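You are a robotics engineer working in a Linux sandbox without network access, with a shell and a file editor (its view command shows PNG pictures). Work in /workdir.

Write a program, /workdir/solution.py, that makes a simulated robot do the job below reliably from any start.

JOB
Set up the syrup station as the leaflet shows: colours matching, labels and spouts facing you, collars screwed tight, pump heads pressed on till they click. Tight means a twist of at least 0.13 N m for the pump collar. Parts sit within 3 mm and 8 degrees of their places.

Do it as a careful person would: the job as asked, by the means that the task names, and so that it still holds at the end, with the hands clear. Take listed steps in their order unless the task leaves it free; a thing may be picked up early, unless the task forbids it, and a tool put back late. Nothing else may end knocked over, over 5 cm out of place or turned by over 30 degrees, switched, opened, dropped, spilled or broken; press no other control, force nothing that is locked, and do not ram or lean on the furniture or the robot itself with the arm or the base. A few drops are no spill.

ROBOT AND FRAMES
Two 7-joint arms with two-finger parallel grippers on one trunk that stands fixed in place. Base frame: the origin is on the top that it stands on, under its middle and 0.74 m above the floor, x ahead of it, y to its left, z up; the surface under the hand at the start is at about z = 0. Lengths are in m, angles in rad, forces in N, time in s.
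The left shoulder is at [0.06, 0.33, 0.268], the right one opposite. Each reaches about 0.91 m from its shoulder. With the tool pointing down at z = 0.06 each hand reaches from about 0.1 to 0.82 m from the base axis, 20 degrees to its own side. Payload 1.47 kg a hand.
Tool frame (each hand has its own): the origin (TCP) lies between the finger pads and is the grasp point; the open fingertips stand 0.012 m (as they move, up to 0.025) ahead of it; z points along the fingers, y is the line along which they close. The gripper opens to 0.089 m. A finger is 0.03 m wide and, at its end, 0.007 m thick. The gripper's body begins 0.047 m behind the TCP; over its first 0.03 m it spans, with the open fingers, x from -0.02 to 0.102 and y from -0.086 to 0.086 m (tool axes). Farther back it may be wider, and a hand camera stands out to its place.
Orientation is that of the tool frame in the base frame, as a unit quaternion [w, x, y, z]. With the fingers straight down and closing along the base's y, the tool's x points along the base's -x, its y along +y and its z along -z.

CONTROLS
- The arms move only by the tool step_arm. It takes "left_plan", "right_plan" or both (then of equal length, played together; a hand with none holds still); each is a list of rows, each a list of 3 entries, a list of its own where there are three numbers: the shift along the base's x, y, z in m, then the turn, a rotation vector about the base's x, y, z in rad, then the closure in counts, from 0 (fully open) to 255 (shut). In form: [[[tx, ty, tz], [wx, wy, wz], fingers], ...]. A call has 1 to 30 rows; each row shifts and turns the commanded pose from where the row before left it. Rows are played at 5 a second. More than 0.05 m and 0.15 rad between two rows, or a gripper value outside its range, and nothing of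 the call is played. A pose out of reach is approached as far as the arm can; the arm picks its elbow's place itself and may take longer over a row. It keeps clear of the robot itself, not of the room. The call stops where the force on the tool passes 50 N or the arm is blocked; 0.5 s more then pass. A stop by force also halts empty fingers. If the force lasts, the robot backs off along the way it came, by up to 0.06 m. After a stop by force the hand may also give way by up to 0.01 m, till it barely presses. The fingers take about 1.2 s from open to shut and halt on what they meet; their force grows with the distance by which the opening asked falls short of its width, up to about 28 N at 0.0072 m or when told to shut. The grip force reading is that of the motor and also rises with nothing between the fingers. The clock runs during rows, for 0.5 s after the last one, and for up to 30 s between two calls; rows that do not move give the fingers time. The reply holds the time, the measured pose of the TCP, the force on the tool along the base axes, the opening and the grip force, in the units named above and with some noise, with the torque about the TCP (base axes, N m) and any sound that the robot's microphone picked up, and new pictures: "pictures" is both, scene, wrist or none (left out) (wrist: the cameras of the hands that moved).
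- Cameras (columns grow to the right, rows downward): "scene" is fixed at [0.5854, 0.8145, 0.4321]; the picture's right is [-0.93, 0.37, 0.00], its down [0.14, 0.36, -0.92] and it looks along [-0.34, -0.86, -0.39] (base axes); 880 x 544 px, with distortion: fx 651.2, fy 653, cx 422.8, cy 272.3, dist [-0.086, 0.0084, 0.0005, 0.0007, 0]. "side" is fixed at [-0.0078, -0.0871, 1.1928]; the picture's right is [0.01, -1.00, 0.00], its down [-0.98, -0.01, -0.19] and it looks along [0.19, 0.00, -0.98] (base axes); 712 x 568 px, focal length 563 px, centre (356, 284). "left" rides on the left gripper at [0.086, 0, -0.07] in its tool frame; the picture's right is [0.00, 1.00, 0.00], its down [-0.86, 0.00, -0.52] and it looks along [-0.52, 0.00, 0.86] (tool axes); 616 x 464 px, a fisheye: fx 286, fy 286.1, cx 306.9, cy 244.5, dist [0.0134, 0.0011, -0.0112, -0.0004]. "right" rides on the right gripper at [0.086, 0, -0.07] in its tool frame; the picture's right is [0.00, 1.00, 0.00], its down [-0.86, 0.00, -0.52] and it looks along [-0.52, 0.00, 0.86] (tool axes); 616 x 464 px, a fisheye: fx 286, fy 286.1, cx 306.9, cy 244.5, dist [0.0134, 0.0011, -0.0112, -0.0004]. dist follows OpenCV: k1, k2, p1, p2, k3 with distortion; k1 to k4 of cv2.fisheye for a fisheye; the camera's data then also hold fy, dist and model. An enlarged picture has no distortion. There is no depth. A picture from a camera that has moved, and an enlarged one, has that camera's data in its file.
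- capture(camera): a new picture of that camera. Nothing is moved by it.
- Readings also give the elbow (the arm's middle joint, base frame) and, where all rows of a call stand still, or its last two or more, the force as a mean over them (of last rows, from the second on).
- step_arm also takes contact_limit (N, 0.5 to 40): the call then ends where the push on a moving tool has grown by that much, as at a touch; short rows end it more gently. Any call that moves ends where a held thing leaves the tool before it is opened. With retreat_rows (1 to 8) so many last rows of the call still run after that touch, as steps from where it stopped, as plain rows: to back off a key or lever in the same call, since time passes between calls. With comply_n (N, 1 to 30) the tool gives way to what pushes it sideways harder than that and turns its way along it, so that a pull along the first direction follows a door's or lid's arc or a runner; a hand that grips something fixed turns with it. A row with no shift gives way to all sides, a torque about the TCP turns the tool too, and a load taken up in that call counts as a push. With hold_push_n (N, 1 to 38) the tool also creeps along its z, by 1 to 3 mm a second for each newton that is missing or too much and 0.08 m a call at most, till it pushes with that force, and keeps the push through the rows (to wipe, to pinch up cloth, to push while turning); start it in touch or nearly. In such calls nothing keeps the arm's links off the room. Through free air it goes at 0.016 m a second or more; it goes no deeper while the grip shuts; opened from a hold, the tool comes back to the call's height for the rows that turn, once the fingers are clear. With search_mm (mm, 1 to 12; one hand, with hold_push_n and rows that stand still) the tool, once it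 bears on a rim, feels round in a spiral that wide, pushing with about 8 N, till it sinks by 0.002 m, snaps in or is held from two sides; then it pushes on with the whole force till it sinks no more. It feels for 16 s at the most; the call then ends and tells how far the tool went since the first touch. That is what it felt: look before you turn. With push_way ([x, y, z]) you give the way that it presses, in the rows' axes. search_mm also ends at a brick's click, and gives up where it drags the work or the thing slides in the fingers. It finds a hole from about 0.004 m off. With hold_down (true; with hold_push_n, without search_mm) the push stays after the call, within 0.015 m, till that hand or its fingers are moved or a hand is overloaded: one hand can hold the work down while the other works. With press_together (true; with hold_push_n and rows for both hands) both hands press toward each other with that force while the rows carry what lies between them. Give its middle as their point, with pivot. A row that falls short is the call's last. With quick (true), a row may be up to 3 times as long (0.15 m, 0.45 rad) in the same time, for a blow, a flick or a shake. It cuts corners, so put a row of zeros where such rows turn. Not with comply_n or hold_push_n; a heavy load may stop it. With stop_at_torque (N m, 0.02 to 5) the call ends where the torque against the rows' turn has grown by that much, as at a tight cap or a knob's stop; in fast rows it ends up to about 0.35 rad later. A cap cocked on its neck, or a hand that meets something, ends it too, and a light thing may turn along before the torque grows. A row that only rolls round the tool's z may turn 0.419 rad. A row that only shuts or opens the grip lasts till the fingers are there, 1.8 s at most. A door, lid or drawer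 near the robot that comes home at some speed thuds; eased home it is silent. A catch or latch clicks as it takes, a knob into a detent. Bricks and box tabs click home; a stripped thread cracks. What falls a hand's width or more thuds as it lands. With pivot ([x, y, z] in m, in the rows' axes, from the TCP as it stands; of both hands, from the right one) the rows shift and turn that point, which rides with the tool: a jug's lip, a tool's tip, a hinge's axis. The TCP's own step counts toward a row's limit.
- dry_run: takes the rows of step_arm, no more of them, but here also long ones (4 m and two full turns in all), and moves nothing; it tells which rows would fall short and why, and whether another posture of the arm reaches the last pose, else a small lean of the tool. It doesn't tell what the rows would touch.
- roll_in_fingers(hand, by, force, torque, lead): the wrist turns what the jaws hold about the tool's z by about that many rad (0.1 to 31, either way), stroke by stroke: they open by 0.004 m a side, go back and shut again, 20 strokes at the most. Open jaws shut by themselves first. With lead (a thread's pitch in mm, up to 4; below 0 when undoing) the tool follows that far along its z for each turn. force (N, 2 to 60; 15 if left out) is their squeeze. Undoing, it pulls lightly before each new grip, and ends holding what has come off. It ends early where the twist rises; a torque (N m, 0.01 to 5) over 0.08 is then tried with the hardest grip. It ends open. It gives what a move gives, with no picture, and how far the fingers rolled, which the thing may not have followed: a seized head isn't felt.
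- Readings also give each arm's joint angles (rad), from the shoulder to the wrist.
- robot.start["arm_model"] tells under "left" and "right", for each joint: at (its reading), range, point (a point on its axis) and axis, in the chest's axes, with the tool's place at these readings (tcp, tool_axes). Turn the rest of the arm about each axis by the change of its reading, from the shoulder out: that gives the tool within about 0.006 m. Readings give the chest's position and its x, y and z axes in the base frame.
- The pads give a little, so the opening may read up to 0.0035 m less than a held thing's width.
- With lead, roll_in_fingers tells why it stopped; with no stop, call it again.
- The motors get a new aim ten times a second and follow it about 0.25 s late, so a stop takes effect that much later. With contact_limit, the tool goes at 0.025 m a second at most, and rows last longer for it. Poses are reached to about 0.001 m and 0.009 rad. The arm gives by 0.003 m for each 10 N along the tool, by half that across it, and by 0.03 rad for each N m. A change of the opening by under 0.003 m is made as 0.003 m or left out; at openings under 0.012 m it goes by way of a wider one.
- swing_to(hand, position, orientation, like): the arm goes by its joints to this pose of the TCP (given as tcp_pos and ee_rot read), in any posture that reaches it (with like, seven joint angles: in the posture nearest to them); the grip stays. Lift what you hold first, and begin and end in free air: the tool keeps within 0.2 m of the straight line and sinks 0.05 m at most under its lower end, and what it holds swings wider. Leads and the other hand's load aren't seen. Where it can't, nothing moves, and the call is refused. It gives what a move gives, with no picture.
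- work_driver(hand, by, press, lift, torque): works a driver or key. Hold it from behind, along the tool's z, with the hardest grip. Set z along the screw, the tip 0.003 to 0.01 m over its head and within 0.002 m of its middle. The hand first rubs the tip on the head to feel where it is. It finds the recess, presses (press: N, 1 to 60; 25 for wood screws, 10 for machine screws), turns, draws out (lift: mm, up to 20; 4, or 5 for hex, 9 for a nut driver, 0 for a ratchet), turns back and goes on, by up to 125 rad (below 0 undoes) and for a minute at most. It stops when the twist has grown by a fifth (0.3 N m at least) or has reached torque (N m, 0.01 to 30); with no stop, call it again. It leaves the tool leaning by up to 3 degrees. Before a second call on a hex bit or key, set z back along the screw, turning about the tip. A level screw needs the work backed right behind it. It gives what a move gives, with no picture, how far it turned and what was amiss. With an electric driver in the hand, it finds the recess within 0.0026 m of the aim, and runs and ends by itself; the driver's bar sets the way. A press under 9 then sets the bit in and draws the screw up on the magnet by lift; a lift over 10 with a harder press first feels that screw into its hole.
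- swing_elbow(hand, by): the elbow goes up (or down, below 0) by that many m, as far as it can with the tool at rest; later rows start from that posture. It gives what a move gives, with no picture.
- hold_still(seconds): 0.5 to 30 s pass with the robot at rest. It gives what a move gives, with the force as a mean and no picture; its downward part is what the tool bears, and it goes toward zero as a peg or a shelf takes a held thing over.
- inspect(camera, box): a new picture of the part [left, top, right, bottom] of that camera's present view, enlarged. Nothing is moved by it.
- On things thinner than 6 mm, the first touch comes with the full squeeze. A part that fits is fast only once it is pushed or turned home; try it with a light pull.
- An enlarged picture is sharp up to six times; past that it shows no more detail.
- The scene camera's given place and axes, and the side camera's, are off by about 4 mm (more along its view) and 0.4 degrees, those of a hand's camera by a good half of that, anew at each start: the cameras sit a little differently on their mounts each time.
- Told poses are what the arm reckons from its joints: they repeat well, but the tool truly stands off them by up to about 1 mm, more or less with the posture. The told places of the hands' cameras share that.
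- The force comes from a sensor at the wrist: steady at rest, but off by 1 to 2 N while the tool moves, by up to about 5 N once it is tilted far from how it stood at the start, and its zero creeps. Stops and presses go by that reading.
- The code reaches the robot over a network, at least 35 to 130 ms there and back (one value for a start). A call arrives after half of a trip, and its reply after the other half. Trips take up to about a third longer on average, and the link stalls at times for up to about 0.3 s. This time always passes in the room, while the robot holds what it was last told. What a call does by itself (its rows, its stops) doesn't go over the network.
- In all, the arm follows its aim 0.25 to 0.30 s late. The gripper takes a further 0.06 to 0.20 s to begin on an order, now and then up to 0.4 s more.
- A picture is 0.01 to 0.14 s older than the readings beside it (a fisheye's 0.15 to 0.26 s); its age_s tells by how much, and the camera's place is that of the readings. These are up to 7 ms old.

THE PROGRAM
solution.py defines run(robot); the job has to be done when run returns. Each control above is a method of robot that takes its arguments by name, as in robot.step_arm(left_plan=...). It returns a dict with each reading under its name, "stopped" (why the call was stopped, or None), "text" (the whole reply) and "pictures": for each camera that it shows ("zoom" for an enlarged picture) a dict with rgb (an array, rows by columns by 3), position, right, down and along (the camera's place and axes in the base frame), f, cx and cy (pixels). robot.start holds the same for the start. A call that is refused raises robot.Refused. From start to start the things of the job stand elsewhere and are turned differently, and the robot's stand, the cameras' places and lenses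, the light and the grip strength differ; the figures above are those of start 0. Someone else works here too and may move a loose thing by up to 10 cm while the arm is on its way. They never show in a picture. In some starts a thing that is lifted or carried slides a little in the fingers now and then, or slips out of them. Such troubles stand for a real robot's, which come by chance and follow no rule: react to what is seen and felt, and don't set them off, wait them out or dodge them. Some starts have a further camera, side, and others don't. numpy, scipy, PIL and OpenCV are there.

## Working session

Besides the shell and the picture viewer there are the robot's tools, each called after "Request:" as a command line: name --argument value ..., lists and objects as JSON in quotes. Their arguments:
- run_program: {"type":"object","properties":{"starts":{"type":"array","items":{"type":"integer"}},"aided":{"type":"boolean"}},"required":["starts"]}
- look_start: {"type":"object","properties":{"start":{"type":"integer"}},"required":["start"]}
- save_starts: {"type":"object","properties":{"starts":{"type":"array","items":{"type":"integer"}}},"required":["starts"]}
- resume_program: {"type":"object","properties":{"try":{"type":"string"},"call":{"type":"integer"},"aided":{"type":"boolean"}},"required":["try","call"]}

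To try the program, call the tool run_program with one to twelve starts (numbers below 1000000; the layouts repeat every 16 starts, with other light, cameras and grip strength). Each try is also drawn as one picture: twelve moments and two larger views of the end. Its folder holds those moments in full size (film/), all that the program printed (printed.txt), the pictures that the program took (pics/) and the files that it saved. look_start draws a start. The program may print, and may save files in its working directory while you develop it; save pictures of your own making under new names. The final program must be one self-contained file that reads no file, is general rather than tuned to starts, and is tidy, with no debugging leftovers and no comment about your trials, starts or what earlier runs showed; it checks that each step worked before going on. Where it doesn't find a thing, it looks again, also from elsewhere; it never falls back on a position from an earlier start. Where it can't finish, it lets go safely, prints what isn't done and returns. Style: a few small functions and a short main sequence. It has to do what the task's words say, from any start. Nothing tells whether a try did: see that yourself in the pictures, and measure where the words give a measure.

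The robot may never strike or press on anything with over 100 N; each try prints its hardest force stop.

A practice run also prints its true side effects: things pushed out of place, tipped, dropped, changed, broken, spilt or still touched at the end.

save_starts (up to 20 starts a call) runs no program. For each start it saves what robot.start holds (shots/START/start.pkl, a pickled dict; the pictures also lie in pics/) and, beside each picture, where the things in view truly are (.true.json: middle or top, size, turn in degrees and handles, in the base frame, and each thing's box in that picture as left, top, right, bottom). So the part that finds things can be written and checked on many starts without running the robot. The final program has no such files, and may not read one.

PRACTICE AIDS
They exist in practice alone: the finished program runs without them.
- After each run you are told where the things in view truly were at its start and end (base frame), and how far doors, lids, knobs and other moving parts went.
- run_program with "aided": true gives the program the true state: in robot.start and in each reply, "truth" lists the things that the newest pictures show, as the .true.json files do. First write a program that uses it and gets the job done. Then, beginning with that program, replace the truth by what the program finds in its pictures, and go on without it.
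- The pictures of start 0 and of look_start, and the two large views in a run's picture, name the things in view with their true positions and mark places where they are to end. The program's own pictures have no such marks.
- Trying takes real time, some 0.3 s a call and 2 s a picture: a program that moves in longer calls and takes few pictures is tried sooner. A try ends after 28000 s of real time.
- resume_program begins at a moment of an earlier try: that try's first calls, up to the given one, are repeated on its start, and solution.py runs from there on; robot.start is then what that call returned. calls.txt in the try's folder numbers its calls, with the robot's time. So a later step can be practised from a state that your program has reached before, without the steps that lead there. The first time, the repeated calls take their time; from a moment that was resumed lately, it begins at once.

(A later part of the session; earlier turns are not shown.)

Request:
run_program --starts '[66,67,69,71,72,74,75,79]' --aided true

```text
start 66: the program ran to its end; ended at 2683 s after 1466 calls; force stops 0; side effects: none; picture: runs/036_start66/film.png
truly, at the start (base frame, m): drip pan middle [0.226, 0.255, 0.008], turned -177.0 degrees; drip grate middle [0.186, 0.043, 0.01], turned -101.0 degrees; small grenadine bottle middle [0.355, 0.112, 0.061], turned -78.0 degrees; syrup pump middle [0.223, -0.459, 0.076], turned -87.0 degrees; small mint bottle middle [0.052, -0.183, 0.061], turned 174.0 degrees; syrup pump middle [0.226, -0.534, 0.076], turned -87.0 degrees; small lemon bottle middle [0.482, 0.066, 0.061], turned -15.0 degrees; syrup pump middle [0.23, -0.609, 0.076], turned -87.0 degrees; pump collar middle [0.142, -0.282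, 0.009], turned -95.0 degrees; pump head middle [0.301, -0.614, 0.014], turned 9.0 degrees; pump collar middle [0.436, -0.443, 0.009], turned -11.0 degrees; pump head middle [0.089, -0.493, 0.024], turned 8.0 degrees; pump collar middle [0.19, -0.13, 0.009], turned 55.0 degrees; pump head middle [0.332, -0.463, 0.014], turned -170.0 degrees; leaflet middle [0.593, -0.209, 0.133], turned -92.0 degrees; pump stand middle [0.161, -0.537, 0.05], turned -87.0 degrees
truly, at the end (base frame, m): drip pan middle [0.271, -0.256, 0.018], turned -89.0 degrees; drip grate middle [0.27, -0.283, 0.031], turned -89.0 degrees; small grenadine bottle middle [0.355, 0.112, 0.061], turned -78.0 degrees; syrup pump middle [0.223, -0.459, 0.076], turned -87.0 degrees; small mint bottle middle [0.052, -0.183, 0.061], turned 174.0 degrees; syrup pump middle [0.226, -0.534, 0.076], turned -87.0 degrees; small lemon bottle middle [0.482, 0.066, 0.061], turned -15.0 degrees; syrup pump middle [0.23, -0.609, 0.076], turned -87.0 degrees; pump collar middle [0.142, -0.282, 0.009], turned -95.0 degrees; pump head middle [0.301, -0.614, 0.014], turned 9.0 degrees; pump collar middle [0.436, -0.443, 0.009], turned -11.0 degrees; pump head middle [0.089, -0.493, 0.024], turned 8.0 degrees; pump collar middle [0.19, -0.13, 0.009], turned 55.0 degrees; pump head middle [0.332, -0.463, 0.014], turned -170.0 degrees
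[92] the pan has slid between the jaws | [1337] the grate does not lie flat | [1459] the grate is not where it was | [1345] no longer in its place: grate | [1414] Looking again for: grate | [1052] there is no room to handle the grate | [1461] Stopped: the grate won't go into its place | [1466] Not done: grate, red bottle, green bottle, yellow bottle, pump, pump, pump, collar, collar, collar, red head, green head, yellow head

start 67: the program ran to its end; ended at 2070 s after 1036 calls; force stops 1, the hardest at 50 N; side effects: none; picture: runs/036_start67/film.png
truly, at the start (base frame, m): drip pan middle [0.193, 0.282, 0.008], turned -91.0 degrees; drip grate middle [0.3, 0.341, 0.01], turned -100.0 degrees; small grenadine bottle middle [0.416, 0.273, 0.061], turned 19.0 degrees; syrup pump middle [0.356, -0.214, 0.076], turned -92.0 degrees; small mint bottle middle [0.039, 0.106, 0.061], turned -15.0 degrees; syrup pump middle [0.353, -0.289, 0.076], turned -92.0 degrees; small lemon bottle middle [0.548, 0.407, 0.061], turned 117.0 degrees; syrup pump middle [0.35, -0.364, 0.076], turned -92.0 degrees; pump collar middle [0.138, 0.016, 0.009], turned 52.0 degrees; pump head middle [0.362, -0.461, 0.014], turned -58.0 degrees; pump collar middle [0.432, -0.187, 0.009], turned 36.0 degrees; pump head middle [0.244, -0.262, 0.024], turned -78.0 degrees; pump collar middle [0.172, 0.095, 0.009], turned 30.0 degrees; pump head middle [0.464, 0.078, 0.014], turned 148.0 degrees; pump stand middle [0.288, -0.286, 0.05], turned -92.0 degrees; leaflet middle [0.629, -0.015, 0.133], turned -91.0 degrees
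truly, at the end (base frame, m): drip pan middle [0.269, 0.002, 0.018], turned 90.0 degrees; drip grate middle [0.269, 0.002, 0.024], turned 90.0 degrees; small grenadine bottle middle [0.348, 0.089, 0.071], turned -89.0 degrees; syrup pump middle [0.348, 0.089, 0.107], turned -60.0 degrees; small mint bottle middle [0.348, 0.0, 0.071], turned -89.0 degrees; syrup pump middle [0.347, 0.001, 0.107], turned -29.0 degrees; small lemon bottle middle [0.348, -0.087, 0.071], turned -89.0 degrees; syrup pump middle [0.348, -0.087, 0.107], turned -58.0 degrees; pump collar middle [0.348, 0.0, 0.129], turned 39.0 degrees; pump head middle [0.325, 0.089, 0.173], turned -90.0 degrees; pump collar middle [0.348, 0.089, 0.129], turned 46.0 degrees; pump head middle [0.325, 0.001, 0.173], turned -90.0 degrees; pump collar middle [0.348, -0.087, 0.129], turned -8.0 degrees; pump head middle [0.326, -0.087, 0.173], turned -90.0 degrees
[781] The yellow head has slipped out of the jaws. | [1036] The syrup station is set up.

start 69: the program ran to its end; ended at 1458 s after 838 calls; force stops 1, the hardest at 50 N; side effects: none; picture: runs/036_start69/film.png
truly, at the start (base frame, m): drip pan middle [0.426, 0.574, 0.008], turned 42.0 degrees; drip grate middle [0.752, 0.375, 0.01], turned -137.0 degrees; small grenadine bottle middle [0.538, 0.347, 0.061], turned -157.0 degrees; syrup pump middle [0.269, -0.108, 0.076], turned -150.0 degrees; small mint bottle middle [0.342, 0.312, 0.061], turned -37.0 degrees; syrup pump middle [0.204, -0.146, 0.076], turned -150.0 degrees; small lemon bottle middle [0.556, 0.47, 0.061], turned 97.0 degrees; syrup pump middle [0.139, -0.183, 0.076], turned -150.0 degrees; pump collar middle [0.605, 0.232, 0.009], turned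 -45.0 degrees; pump head middle [0.204, -0.05, 0.024], turned -133.0 degrees; pump collar middle [0.235, 0.362, 0.009], turned -71.0 degrees; pump head middle [-0.048, 0.113, 0.014], turned -86.0 degrees; pump collar middle [0.1, 0.226, 0.009], turned 17.0 degrees; pump head middle [0.564, 0.146, 0.014], turned -52.0 degrees; leaflet middle [0.572, -0.066, 0.133], turned -142.0 degrees; syrup rack middle [0.397, 0.168, 0.021], turned -135.0 degrees
truly, at the end (base frame, m): drip pan middle [0.369, 0.2, 0.018], turned -135.0 degrees; drip grate middle [0.368, 0.202, 0.024], turned -135.0 degrees; small grenadine bottle middle [0.485, 0.206, 0.071], turned -135.0 degrees; syrup pump middle [0.485, 0.206, 0.107], turned 90.0 degrees; small mint bottle middle [0.423, 0.144, 0.071], turned -134.0 degrees; syrup pump middle [0.423, 0.144, 0.107], turned 120.0 degrees; small lemon bottle middle [0.36, 0.082, 0.071], turned -135.0 degrees; syrup pump middle [0.359, 0.082, 0.107], turned -162.0 degrees; pump collar middle [0.423, 0.144, 0.129], turned -69.0 degrees; pump head middle [0.47, 0.222, 0.173], turned -136.0 degrees; pump collar middle [0.485, 0.206, 0.129], turned -114.0 degrees; pump head middle [0.407, 0.16, 0.173], turned -135.0 degrees; pump collar middle [0.36, 0.082, 0.129], turned 133.0 degrees; pump head middle [0.343, 0.098, 0.173], turned -135.0 degrees
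[328] the left arm was stopped on its way: stopped (left hand): the held thing left the tool; the commanded pose is now the measured one | [328] The pump has slipped out of the jaws. | [838] The syrup station is set up.

start 71: the program ran to its end; ended at 1625 s after 891 calls; force stops 0; side effects: none; picture: runs/036_start71/film.png
truly, at the start (base frame, m): drip pan middle [0.198, 0.293, 0.008], turned -73.0 degrees; drip grate middle [0.322, 0.253, 0.01], turned -87.0 degrees; small grenadine bottle middle [0.453, 0.224, 0.061], turned 90.0 degrees; syrup pump middle [0.299, -0.294, 0.076], turned -76.0 degrees; small mint bottle middle [0.451, 0.406, 0.061], turned -98.0 degrees; syrup pump middle [0.317, -0.367, 0.076], turned -76.0 degrees; small lemon bottle middle [0.08, 0.204, 0.061], turned 100.0 degrees; syrup pump middle [0.336, -0.44, 0.076], turned -76.0 degrees; pump collar middle [0.155, 0.007, 0.009], turned 105.0 degrees; pump head middle [0.229, -0.361, 0.024], turned -82.0 degrees; pump collar middle [0.211, 0.132, 0.009], turned 84.0 degrees; pump head middle [0.19, -0.477, 0.024], turned 7.0 degrees; pump collar middle [0.153, -0.14, 0.009], turned -165.0 degrees; pump head middle [0.475, -0.324, 0.014], turned 61.0 degrees; pump stand middle [0.254, -0.383, 0.05], turned -76.0 degrees; syrup rack middle [0.312, -0.05, 0.021], turned -90.0 degrees
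truly, at the end (base frame, m): drip pan middle [0.269, -0.052, 0.018], turned 90.0 degrees; drip grate middle [0.268, -0.053, 0.024], turned -90.0 degrees; small grenadine bottle middle [0.346, 0.037, 0.071], turned -90.0 degrees; syrup pump middle [0.346, 0.037, 0.107], turned -59.0 degrees; small mint bottle middle [0.348, -0.05, 0.071], turned -89.0 degrees; syrup pump middle [0.348, -0.05, 0.107], turned -24.0 degrees; small lemon bottle middle [0.348, -0.138, 0.071], turned -89.0 degrees; syrup pump middle [0.348, -0.138, 0.107], turned -36.0 degrees; pump collar middle [0.346, 0.037, 0.129], turned 126.0 degrees; pump head middle [0.324, 0.037, 0.173], turned -90.0 degrees; pump collar middle [0.348, -0.138, 0.129], turned 50.0 degrees; pump head middle [0.326, -0.051, 0.173], turned -88.0 degrees; pump collar middle [0.348, -0.05, 0.129], turned -152.0 degrees; pump head middle [0.326, -0.138, 0.173], turned -90.0 degrees
[476] the collar is not where it was | [891] The syrup station is set up.

start 72: the program ran to its end; ended at 1917 s after 1019 calls; force stops 0; side effects: none; picture: runs/036_start72/film.png
truly, at the start (base frame, m): drip pan middle [0.024, 0.545, 0.008], turned 113.0 degrees; drip grate middle [0.274, 0.477, 0.01], turned -17.0 degrees; small grenadine bottle middle [0.277, 0.604, 0.061], turned -174.0 degrees; syrup pump middle [0.223, 0.035, 0.076], turned -90.0 degrees; small mint bottle middle [0.348, 0.241, 0.061], turned 29.0 degrees; syrup pump middle [0.223, -0.04, 0.076], turned -90.0 degrees; small lemon bottle middle [0.373, 0.658, 0.061], turned 136.0 degrees; syrup pump middle [0.223, -0.115, 0.076], turned -90.0 degrees; pump collar middle [0.081, 0.237, 0.009], turned -141.0 degrees; pump head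 middle [0.34, 0.053, 0.014], turned -7.0 degrees; pump collar middle [-0.054, 0.077, 0.009], turned 34.0 degrees; pump head middle [0.047, -0.183, 0.014], turned 50.0 degrees; pump collar middle [0.28, 0.067, 0.009], turned -177.0 degrees; pump head middle [-0.006, 0.17, 0.014], turned -22.0 degrees; leaflet middle [0.512, 0.293, 0.133], turned -92.0 degrees; syrup rack middle [0.212, 0.25, 0.021], turned -90.0 degrees
truly, at the end (base frame, m): drip pan middle [0.17, 0.243, 0.018], turned -90.0 degrees; drip grate middle [0.17, 0.243, 0.024], turned -90.0 degrees; small grenadine bottle middle [0.25, 0.329, 0.071], turned -90.0 degrees; syrup pump middle [0.249, 0.329, 0.107], turned -115.0 degrees; small mint bottle middle [0.249, 0.241, 0.071], turned -90.0 degrees; syrup pump middle [0.249, 0.241, 0.107], turned -84.0 degrees; small lemon bottle middle [0.248, 0.153, 0.071], turned -90.0 degrees; syrup pump middle [0.248, 0.153, 0.107], turned -79.0 degrees; pump collar middle [0.25, 0.329, 0.129], turned -57.0 degrees; pump head middle [0.227, 0.33, 0.173], turned -91.0 degrees; pump collar middle [0.248, 0.153, 0.129], turned -11.0 degrees; pump head middle [0.226, 0.24, 0.173], turned -89.0 degrees; pump collar middle [0.249, 0.241, 0.129], turned 176.0 degrees; pump head middle [0.226, 0.153, 0.173], turned -90.0 degrees
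[256] the red bottle does not sit right | [551] there is no room to handle the collar | [784] The green head has slipped out of the jaws. | [815] The yellow head has slipped out of the jaws. | [1019] The syrup station is set up.

start 74: the program ran to its end; ended at 2039 s after 1082 calls; force stops 0; side effects: none; picture: runs/036_start74/film.png
truly, at the start (base frame, m): drip pan middle [0.081, 0.518, 0.008], turned -96.0 degrees; drip grate middle [0.211, 0.444, 0.01], turned -80.0 degrees; small grenadine bottle middle [0.343, 0.369, 0.061], turned -71.0 degrees; syrup pump middle [0.276, -0.075, 0.076], turned -82.0 degrees; small mint bottle middle [0.444, 0.494, 0.061], turned -5.0 degrees; syrup pump middle [0.287, -0.149, 0.076], turned -82.0 degrees; small lemon bottle middle [0.465, 0.296, 0.061], turned -75.0 degrees; syrup pump middle [0.297, -0.223, 0.076], turned -82.0 degrees; pump collar middle [0.16, 0.222, 0.009], turned -96.0 degrees; pump head middle [0.144, 0.052, 0.014], turned 92.0 degrees; pump collar middle [0.096, 0.225, 0.009], turned 68.0 degrees; pump head middle [0.148, -0.24, 0.024], turned -18.0 degrees; pump collar middle [0.129, 0.123, 0.009], turned 71.0 degrees; pump head middle [0.435, -0.087, 0.014], turned -138.0 degrees; syrup rack middle [0.312, 0.15, 0.021], turned -90.0 degrees; leaflet middle [0.62, 0.162, 0.133], turned -91.0 degrees
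truly, at the end (base frame, m): drip pan middle [0.27, 0.153, 0.018], turned 90.0 degrees; drip grate middle [0.27, 0.154, 0.024], turned 90.0 degrees; small grenadine bottle middle [0.349, 0.239, 0.071], turned -89.0 degrees; syrup pump middle [0.348, 0.239, 0.107], turned -55.0 degrees; small mint bottle middle [0.348, 0.15, 0.071], turned -90.0 degrees; syrup pump middle [0.348, 0.151, 0.107], turned -60.0 degrees; small lemon bottle middle [0.348, 0.063, 0.071], turned -90.0 degrees; syrup pump middle [0.348, 0.063, 0.107], turned -32.0 degrees; pump collar middle [0.349, 0.239, 0.129], turned -51.0 degrees; pump head middle [0.326, 0.239, 0.173], turned -90.0 degrees; pump collar middle [0.348, 0.063, 0.129], turned -180.0 degrees; pump head middle [0.325, 0.151, 0.173], turned -90.0 degrees; pump collar middle [0.348, 0.15, 0.129], turned 28.0 degrees; pump head middle [0.326, 0.063, 0.173], turned -90.0 degrees
[167] the grate is not where it was | [196] the grate has slid between the jaws | [691] The red head has slipped out of the jaws. | [723] The green head has slipped out of the jaws. | [914] the left hand was stopped on its way down | [1082] The syrup station is set up.

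start 75: the program ran to its end; ended at 2820 s after 1448 calls; force stops 0; side effects: none; picture: runs/036_start75/film.png
truly, at the start (base frame, m): drip pan middle [0.094, 0.032, 0.008], turned -90.0 degrees; drip grate middle [0.258, 0.066, 0.01], turned -96.0 degrees; small grenadine bottle middle [0.017, -0.184, 0.061], turned -122.0 degrees; syrup pump middle [0.189, -0.476, 0.076], turned -101.0 degrees; small mint bottle middle [0.35, -0.03, 0.061], turned -64.0 degrees; syrup pump middle [0.175, -0.549, 0.076], turned -101.0 degrees; small lemon bottle middle [0.389, 0.182, 0.061], turned -53.0 degrees; syrup pump middle [0.16, -0.623, 0.076], turned -101.0 degrees; pump collar middle [-0.08, -0.054, 0.009], turned 160.0 degrees; pump head middle [0.348, -0.693, 0.014], turned 81.0 degrees; pump collar middle [0.338, -0.46, 0.009], turned -7.0 degrees; pump head middle [0.091, -0.466, 0.024], turned -7.0 degrees; pump collar middle [0.389, -0.573, 0.009], turned -87.0 degrees; pump head middle [0.346, -0.333, 0.014], turned 132.0 degrees; pump stand middle [0.11, -0.537, 0.05], turned -101.0 degrees; leaflet middle [0.502, -0.27, 0.133], turned -90.0 degrees
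truly, at the end (base frame, m): drip pan middle [0.17, -0.251, 0.018], turned -90.0 degrees; drip grate middle [0.162, -0.25, 0.025], turned 90.0 degrees; small grenadine bottle middle [0.247, -0.162, 0.071], turned -89.0 degrees; syrup pump middle [0.246, -0.163, 0.107], turned -29.0 degrees; small mint bottle middle [0.247, -0.25, 0.071], turned -90.0 degrees; syrup pump middle [0.247, -0.25, 0.107], turned 1.0 degrees; small lemon bottle middle [0.247, -0.338, 0.071], turned -89.0 degrees; syrup pump middle [0.246, -0.338, 0.107], turned -25.0 degrees; pump collar middle [0.247, -0.25, 0.129], turned -68.0 degrees; pump head middle [0.348, -0.693, 0.014], turned 81.0 degrees; pump collar middle [0.247, -0.162, 0.129], turned 69.0 degrees; pump head middle [0.091, -0.466, 0.024], turned -7.0 degrees; pump collar middle [0.247, -0.338, 0.129], turned -72.0 degrees; pump head middle [0.346, -0.333, 0.014], turned 132.0 degrees; syrup rack middle [0.212, -0.25, 0.021], turned -90.0 degrees; leaflet middle [0.502, -0.27, 0.133], turned -90.0 degrees
[255] the green bottle did not go into its place | [580] there is no way to the collar | [1446] a collar is not tight yet | [1194] there is no room to handle the collar

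start 79: the program ran to its end; ended at 1693 s after 967 calls; force stops 0; side effects: none; picture: runs/036_start79/film.png
truly, at the start (base frame, m): drip pan middle [0.198, 0.482, 0.008], turned -90.0 degrees; drip grate middle [0.278, 0.477, 0.01], turned -86.0 degrees; small grenadine bottle middle [0.471, 0.295, 0.061], turned -8.0 degrees; syrup pump middle [0.323, -0.065, 0.076], turned -90.0 degrees; small mint bottle middle [0.093, 0.189, 0.061], turned -69.0 degrees; syrup pump middle [0.323, -0.14, 0.076], turned -90.0 degrees; small lemon bottle middle [0.379, 0.444, 0.061], turned -158.0 degrees; syrup pump middle [0.323, -0.215, 0.076], turned -90.0 degrees; pump collar middle [0.169, 0.135, 0.009], turned 157.0 degrees; pump head middle [0.32, -0.345, 0.014], turned -24.0 degrees; pump collar middle [0.089, 0.45, 0.009], turned -93.0 degrees; pump head middle [0.104, -0.185, 0.014], turned 51.0 degrees; pump collar middle [0.46, -0.093, 0.009], turned -137.0 degrees; pump head middle [0.226, -0.218, 0.024], turned -87.0 degrees; pump stand middle [0.258, -0.14, 0.05], turned -90.0 degrees; syrup rack middle [0.312, 0.15, 0.021], turned -90.0 degrees
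truly, at the end (base frame, m): drip pan middle [0.268, 0.149, 0.018], turned 90.0 degrees; drip grate middle [0.268, 0.15, 0.024], turned 90.0 degrees; small grenadine bottle middle [0.346, 0.236, 0.071], turned -88.0 degrees; syrup pump middle [0.346, 0.236, 0.107], turned -58.0 degrees; small mint bottle middle [0.347, 0.148, 0.071], turned -89.0 degrees; syrup pump middle [0.346, 0.148, 0.107], turned -60.0 degrees; small lemon bottle middle [0.348, 0.06, 0.071], turned -89.0 degrees; syrup pump middle [0.348, 0.06, 0.107], turned -59.0 degrees; pump collar middle [0.346, 0.236, 0.129], turned 152.0 degrees; pump head middle [0.324, 0.235, 0.173], turned -90.0 degrees; pump collar middle [0.347, 0.148, 0.129], turned 162.0 degrees; pump head middle [0.324, 0.148, 0.173], turned -89.0 degrees; pump collar middle [0.348, 0.06, 0.129], turned -114.0 degrees; pump head middle [0.325, 0.06, 0.173], turned -91.0 degrees
[101] the pan is not where it was | [866] The yellow head has slipped out of the jaws. | [967] The syrup station is set up.
```

```bash
. /workdir/dev/env; cd /workdir; dev/lg 036_start66 75 245 165 | grep -v "==== advance\|SWING" | head -52
```

```text
[80 102s] reach locate r pan ok 0.89 at [225.8 255.6 0. ] moved [ 1. -1. 0.] err [-0.2 0.6 0. ] 0.3deg 
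[84 107s] grip -> width 2.7
[86 111s] go_over pan r c1.4 pitch0 sw0.0 sh0 at [ 243.8 -203.5 45.9]
[92 116s] load pan 0.67 0.61 0.85 0.90 0.68 0.87 0.61 0.67 shift [ 3.1 0.3 11.7] turn [ 0.1 10.6 -0.4] width 2.7 err [ 0.2 3. 16.2] 0.4deg tilt 9 !!
[92 116s] *** Trying again: the pan has slid between the jaws
[95 118s] load pan 0.18 0.44 0.74 0.78 0.60 0.75 0.57 0.83 shift [-0. 0.1 -0. ] turn [0. 0.1 0. ] width 2.7 err [ 0.3 3. 16.2] 0.4deg tilt 9 !!
[95 118s] go_over pan r c1.1 pitch11 sw0.0 sh0 at [ 243.6 -199.4 49.1]
[100 120s] load pan 0.53 0.66 0.84 0.83 0.11 0.82 0.67 0.86 shift [-0.6 -0.1 0.1] turn [ 0. 0. -0.] width 2.7 err [0.2 0.1 0.8] 0.2deg tilt 2
[105 130s] load pan 0.62 0.67 0.99 0.90 shift [-0.6 -0.5 -3.6] turn [-0. -1.3 0.3] width 2.7 err [0.4 0.3 4.3] -0.0deg tilt 2 !!
[105 130s] line_up locate r rack ok 0.93 at [ 312.2 -249.4 0. ] moved [-0.3 -1.2 0. ] err [0.2 0.6 0. ] 0.1deg 
[109 132s] load pan 0.16 0.63 0.99 1.00 shift [0.1 0.1 0.1] turn [0. 0. 0.] width 2.7 err [0.1 0.6 1.7] -0.1deg 
[109 132s] line_up locate r rack ok 0.91 at [ 312.3 -249.4 0. ] moved [0.1 0. 0. ] err [0.3 0.6 0. ] 0.1deg 
[114 146s] in row 10 (right hand): touch [([-1.1, -0.2, -0.4])] 
[114 146s] slide_in -> tool-target [ 0. -7.5 3.8] force [-1.1 -0.2 -0.4]
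[117 150s] go_over pan l c0.0 pitch0 sw0.0 sh0 at [ 268.3 -249.5 52. ]
[133 180s] reach locate l rack ok 0.75 at [ 312.2 -253. 0. ] moved [-0.1 -3.6 0. ] err [0.2 1. 0. ] -0.6deg 
[137 188s] in row 18 (left hand): touch [([-0.1, 0.2, 2.1])] 
[137 188s] proud -> pan -1.2 force [-0.1 0.2 2.1]
[139 192s] go_over grate l c0.6 pitch0 sw0.0 sh0 at [180.8 28.4 31.8]
[148 206s] reach locate l grate ok 0.70 at [185.4 43.6 0. ] moved [ 1.1 -2.5 0. ] err [-0.6 0.6 0. ] -0.4deg 
[152 212s] grip -> width 44.0
[154 215s] go_over grate l c0.0 pitch0 sw0.0 sh0 at [ 268.3 -271.4 56.3]
[159 220s] load grate 0.73 0.81 0.84 0.82 0.79 0.21 0.13 0.73 shift [-0.2 -0.4 -2.9] turn [-0. -0.1 -0.1] width 44.0 err [0.6 0.7 2.1] 0.2deg 
[163 229s] load grate 0.78 0.85 0.85 0.84 0.86 0.37 0.15 0.85 shift [-0.1 0.4 -0.1] turn [-0. -0. -0.1] width 44.0 err [0.3 0.5 2.1] 0.3deg 
[163 229s] line_up locate l rack ok 0.85 at [ 312.9 -253.2 0. ] moved [ 0.7 -0.2 0. ] err [0.9 0.8 0. ] -0.5deg 
[167 237s] in row 11 (left hand): touch [([-0.6, 0.3, 0.4])] 
[167 237s] slide_in -> tool-target [ 0.4 -10.1 1.3] force [-0.6 0.3 0.4]
[170 241s] go_over grate l c0.4 pitch0 sw0.0 sh0 at [ 268.9 -253.7 72. ]
[179 257s] reach locate l rack ok 0.83 at [ 312.7 -253.8 0. ] moved [-0.2 -0.6 0. ] err [-0.3 0.2 0. ] -0.3deg 
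[183 264s] in row 12 (left hand): touch [([0. , 0.4, 0.8])] 
[183 264s] proud -> grate 5.3 force [0. 0.4 0.8]
[184 281s] PUSH 6 3 [([ 270.5, -258.1, 64. ])] ["left joints allow a turn about the tool's z of: [5.934, -1.222]", 'the left tool went since the first touch: [0.0011
[186 284s] in row 7 (left hand): touch [([0. , 0.2, 1.1])] 
[186 284s] proud -> grate 5.4 force [0. 0.2 1.1]
[187 302s] PUSH 6 5 [([ 271.3, -253.5, 63.9])] ["left joints allow a turn about the tool's z of: [5.76, -1.222]", 'the left tool went since the first touch: [0.0023,
[189 304s] in row 4 (left hand): touch [([-0.1, 0.1, 0.2])] 
[189 304s] proud -> grate 5.2 force [-0.1 0.1 0.2]
[189 304s] *** Trying again: the grate does not lie flat
[191 307s] go_over grate l c3.1 pitch0 sw0.0 sh0 at [ 267.9 -184.3 56.3]
[199 323s] reach locate l grate NO 0.40 at [ 269.7 -253. 24.5] moved [1. 1.3 0. ] err [-2.3 15. 10.5] -0.4deg tilt 3 !!
[199 323s] *** Trying again: the grate is not where it was
[204 327s] look_for locate l grate NO 0.53 at [ 271.4 -262.2 14. ] moved [ 4.3 -0.2 0. ] err [-0.6 5.8 -0. ] -0.6deg tilt 3 !!
[205 327s] look_for locate l grate NO 0.31 at [ 273.9 -261.1 0. ] moved [ 3.4 5.2 -24.5] err [ 1.9 6.9 -14. ] -1.1deg tilt 3 !!
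[206 332s] choose_view -> left [ 260. -179.7 359.9] yaw 0
[209 333s] scan locate l stand ok 0.72 at [ 159.1 -534.7 0. ] moved [-2.7 1.4 0. ] no truth
[216 349s] choose_view -> right [ 259.5 -660. 360. ] yaw -90
[220 357s] choose_view -> right [261.2 178.7 359.5] yaw 90
[223 358s] look_for locate r grate NO 0.48 at [ 271.3 -247.1 0. ] moved [ 2. -17.4 -14. ] err [ -0.7 20.9 -14. ] -0.2deg tilt 3 !!
[224 358s] look_for locate r grate NO 0.46 at [ 271.6 -247.4 0. ] moved [ 3.4 27. -24.5] err [ -0.4 20.6 -14. ] -0.2deg tilt 3 !!
[226 365s] choose_view -> right [ 260. -539.4 360.1] yaw 90
[229 366s] scan locate r stand ok 0.91 at [ 162.1 -536.9 0. ] moved [ 3. -2.2 0. ] err [1.1 0.1 0. ] 0.0deg 
[231 373s] choose_view -> right [140.6 59.2 359.6] yaw 180
```

```bash
. /workdir/dev/env; cd /workdir; for r in 034_start49 036_start67 036_start69; do grep -B4 -A2 "50 N\|passed\|force on the tool" runs/$r/log.txt | grep -v "====\|load" | sed 's/\[["'"'"'][a-z]* joints allow.*\] \[/[/' | cut -c1-200 | head -16; echo; done
```

```text
[804 1379s] step_arm stopped: stopped in row 17 (right hand): touch heard: None [array([-0.2, -0.1,  0.9])] 
[804 1379s] proud -> green head 5.1 force [-0.2 -0.1  0.9] cpu 0.0
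[805 1381s] PUSH 12 None [array([421.2, 141.6, 216.9])] [array([-0.8, -0.9, 11.2])]
[806 1383s] PUSH 20 None [array([420.9, 141.3, 215.7])] [array([-0.7, -0.7, 18.9])]
[807 1386s] PUSH 26 None [array([420.7, 140.9, 211.5])] [array([-0.4, -0.1,  0.7])]
[807 1386s] step_arm stopped: stopped in row 8 (right hand): the force on the tool passed its limit at 50 N (the readings are from after the stop) heard: snap [array([-0.4, -0.1,  0.7])] 
[810 1395s] step_arm stopped: stopped in row 22 (right hand): touch heard: None [array([-0.1, -0.2,  0.8])] 
[810 1395s] proud -> green head -0.6 force [-0.1 -0.2  0.8] cpu 0.0
--
[842 1441s]   line_up locate r pump ok 0.76 at [360.7  79.6 132. ] moved [ 1.4 -2.   0. ] err [ 0.7 -0.4  0. ] 
[847 1444s]   line_up locate r pump ok 0.78 at [360.5  79.6 132. ] moved [-0.3  0.   0. ] err [ 0.5 -0.4  0. ] 
[851 1450s] PUSH 14 None [array([360.4,  81.8, 205.5])] [array([-1. , -2.8, 13.3])]
[851 1450s] seat -> tool-target [ 1.5  1.8 -1.8] force [-1.  -2.8 13.3] cpu 0.0
[857 1455s]   check locate r yellow head ok 0.90 at [363.   79.1 164. ] moved [ 2.5 -0.6  0. ] err [ 3.1 -1.  -1. ] -0.6deg tilt 1 !!
--
[857 1455s] go_over yellow head l c0.0 pitch0 sw0.0 sh0 at [363.   79.1 229.5]

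[1022 2042s] step_arm stopped: stopped in row 16 (right hand): touch heard: None [array([-0.2, -0.6,  0.9])] 
[1022 2042s] proud -> yellow head 5.0 force [-0.2 -0.6  0.9] cpu 0.0
[1023 2044s] PUSH 12 None [array([347.5, -88. , 216.7])] [array([-0.7, -1.4, 11.8])]
[1024 2047s] PUSH 20 None [array([347.5, -87.9, 215.8])] [array([-1. , -1.5, 20.6])]
[1025 2048s] PUSH 26 None [array([347.3, -87.7, 211.3])] [array([-0.4, -0.5,  0.9])]
[1025 2048s] step_arm stopped: stopped in row 4 (right hand): the force on the tool passed its limit at 50 N (the readings are from after the stop) heard: snap [array([-0.4, -0.5,  0.9])] 
[1028 2057s] step_arm stopped: stopped in row 21 (right hand): touch heard: None [array([-0.6, -1. ,  1. ])] 
[1028 2057s] proud -> yellow head -0.6 force [-0.6 -1.   1. ] cpu 0.0

[825 1433s] proud -> yellow head 4.6 force [-0.9 -1.   0.8] cpu 0.0
[826 1435s] PUSH 12 None [array([358.2,  81.5, 216.3])] [array([-2.5, -2.5, 11.6])]
[827 1438s] PUSH 20 None [array([358.3,  81. , 215.7])] [array([-1.3, -2.3, 19.1])]
[828 1440s] PUSH 26 None [array([357.9,  80.8, 214.9])] [array([-1.2, -2.1, 25.7])]
[829 1441s] PUSH 32 None [array([357.8,  80.4, 210.8])] [array([-1. , -0.7,  1.3])]
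[829 1441s] step_arm stopped: stopped in row 3 (right hand): the force on the tool passed its limit at 50 N (the readings are from after the stop) heard: snap [array([-1. , -0.7,  1.3])] 
[832 1450s] step_arm stopped: stopped in row 22 (right hand): touch heard: None [array([-0.5, -0.9,  0.5])] 
[832 1450s] proud -> yellow head -0.8 force [-0.5 -0.9  0.5] cpu 0.0
```

```bash
. /workdir/dev/env; cd /workdir; ls; wc -l src/*.py
```

```text
bak
dev
pics
runs
shots
solution.py
src
start0
  150 src/1_geometry.py
  177 src/2_arm.py
  144 src/3_things.py
  200 src/4_view.py
  188 src/5_scene.py
  290 src/6_finding.py
  187 src/7_plan.py
  305 src/8_handling.py
   82 src/9_main.py
 1723 total
```

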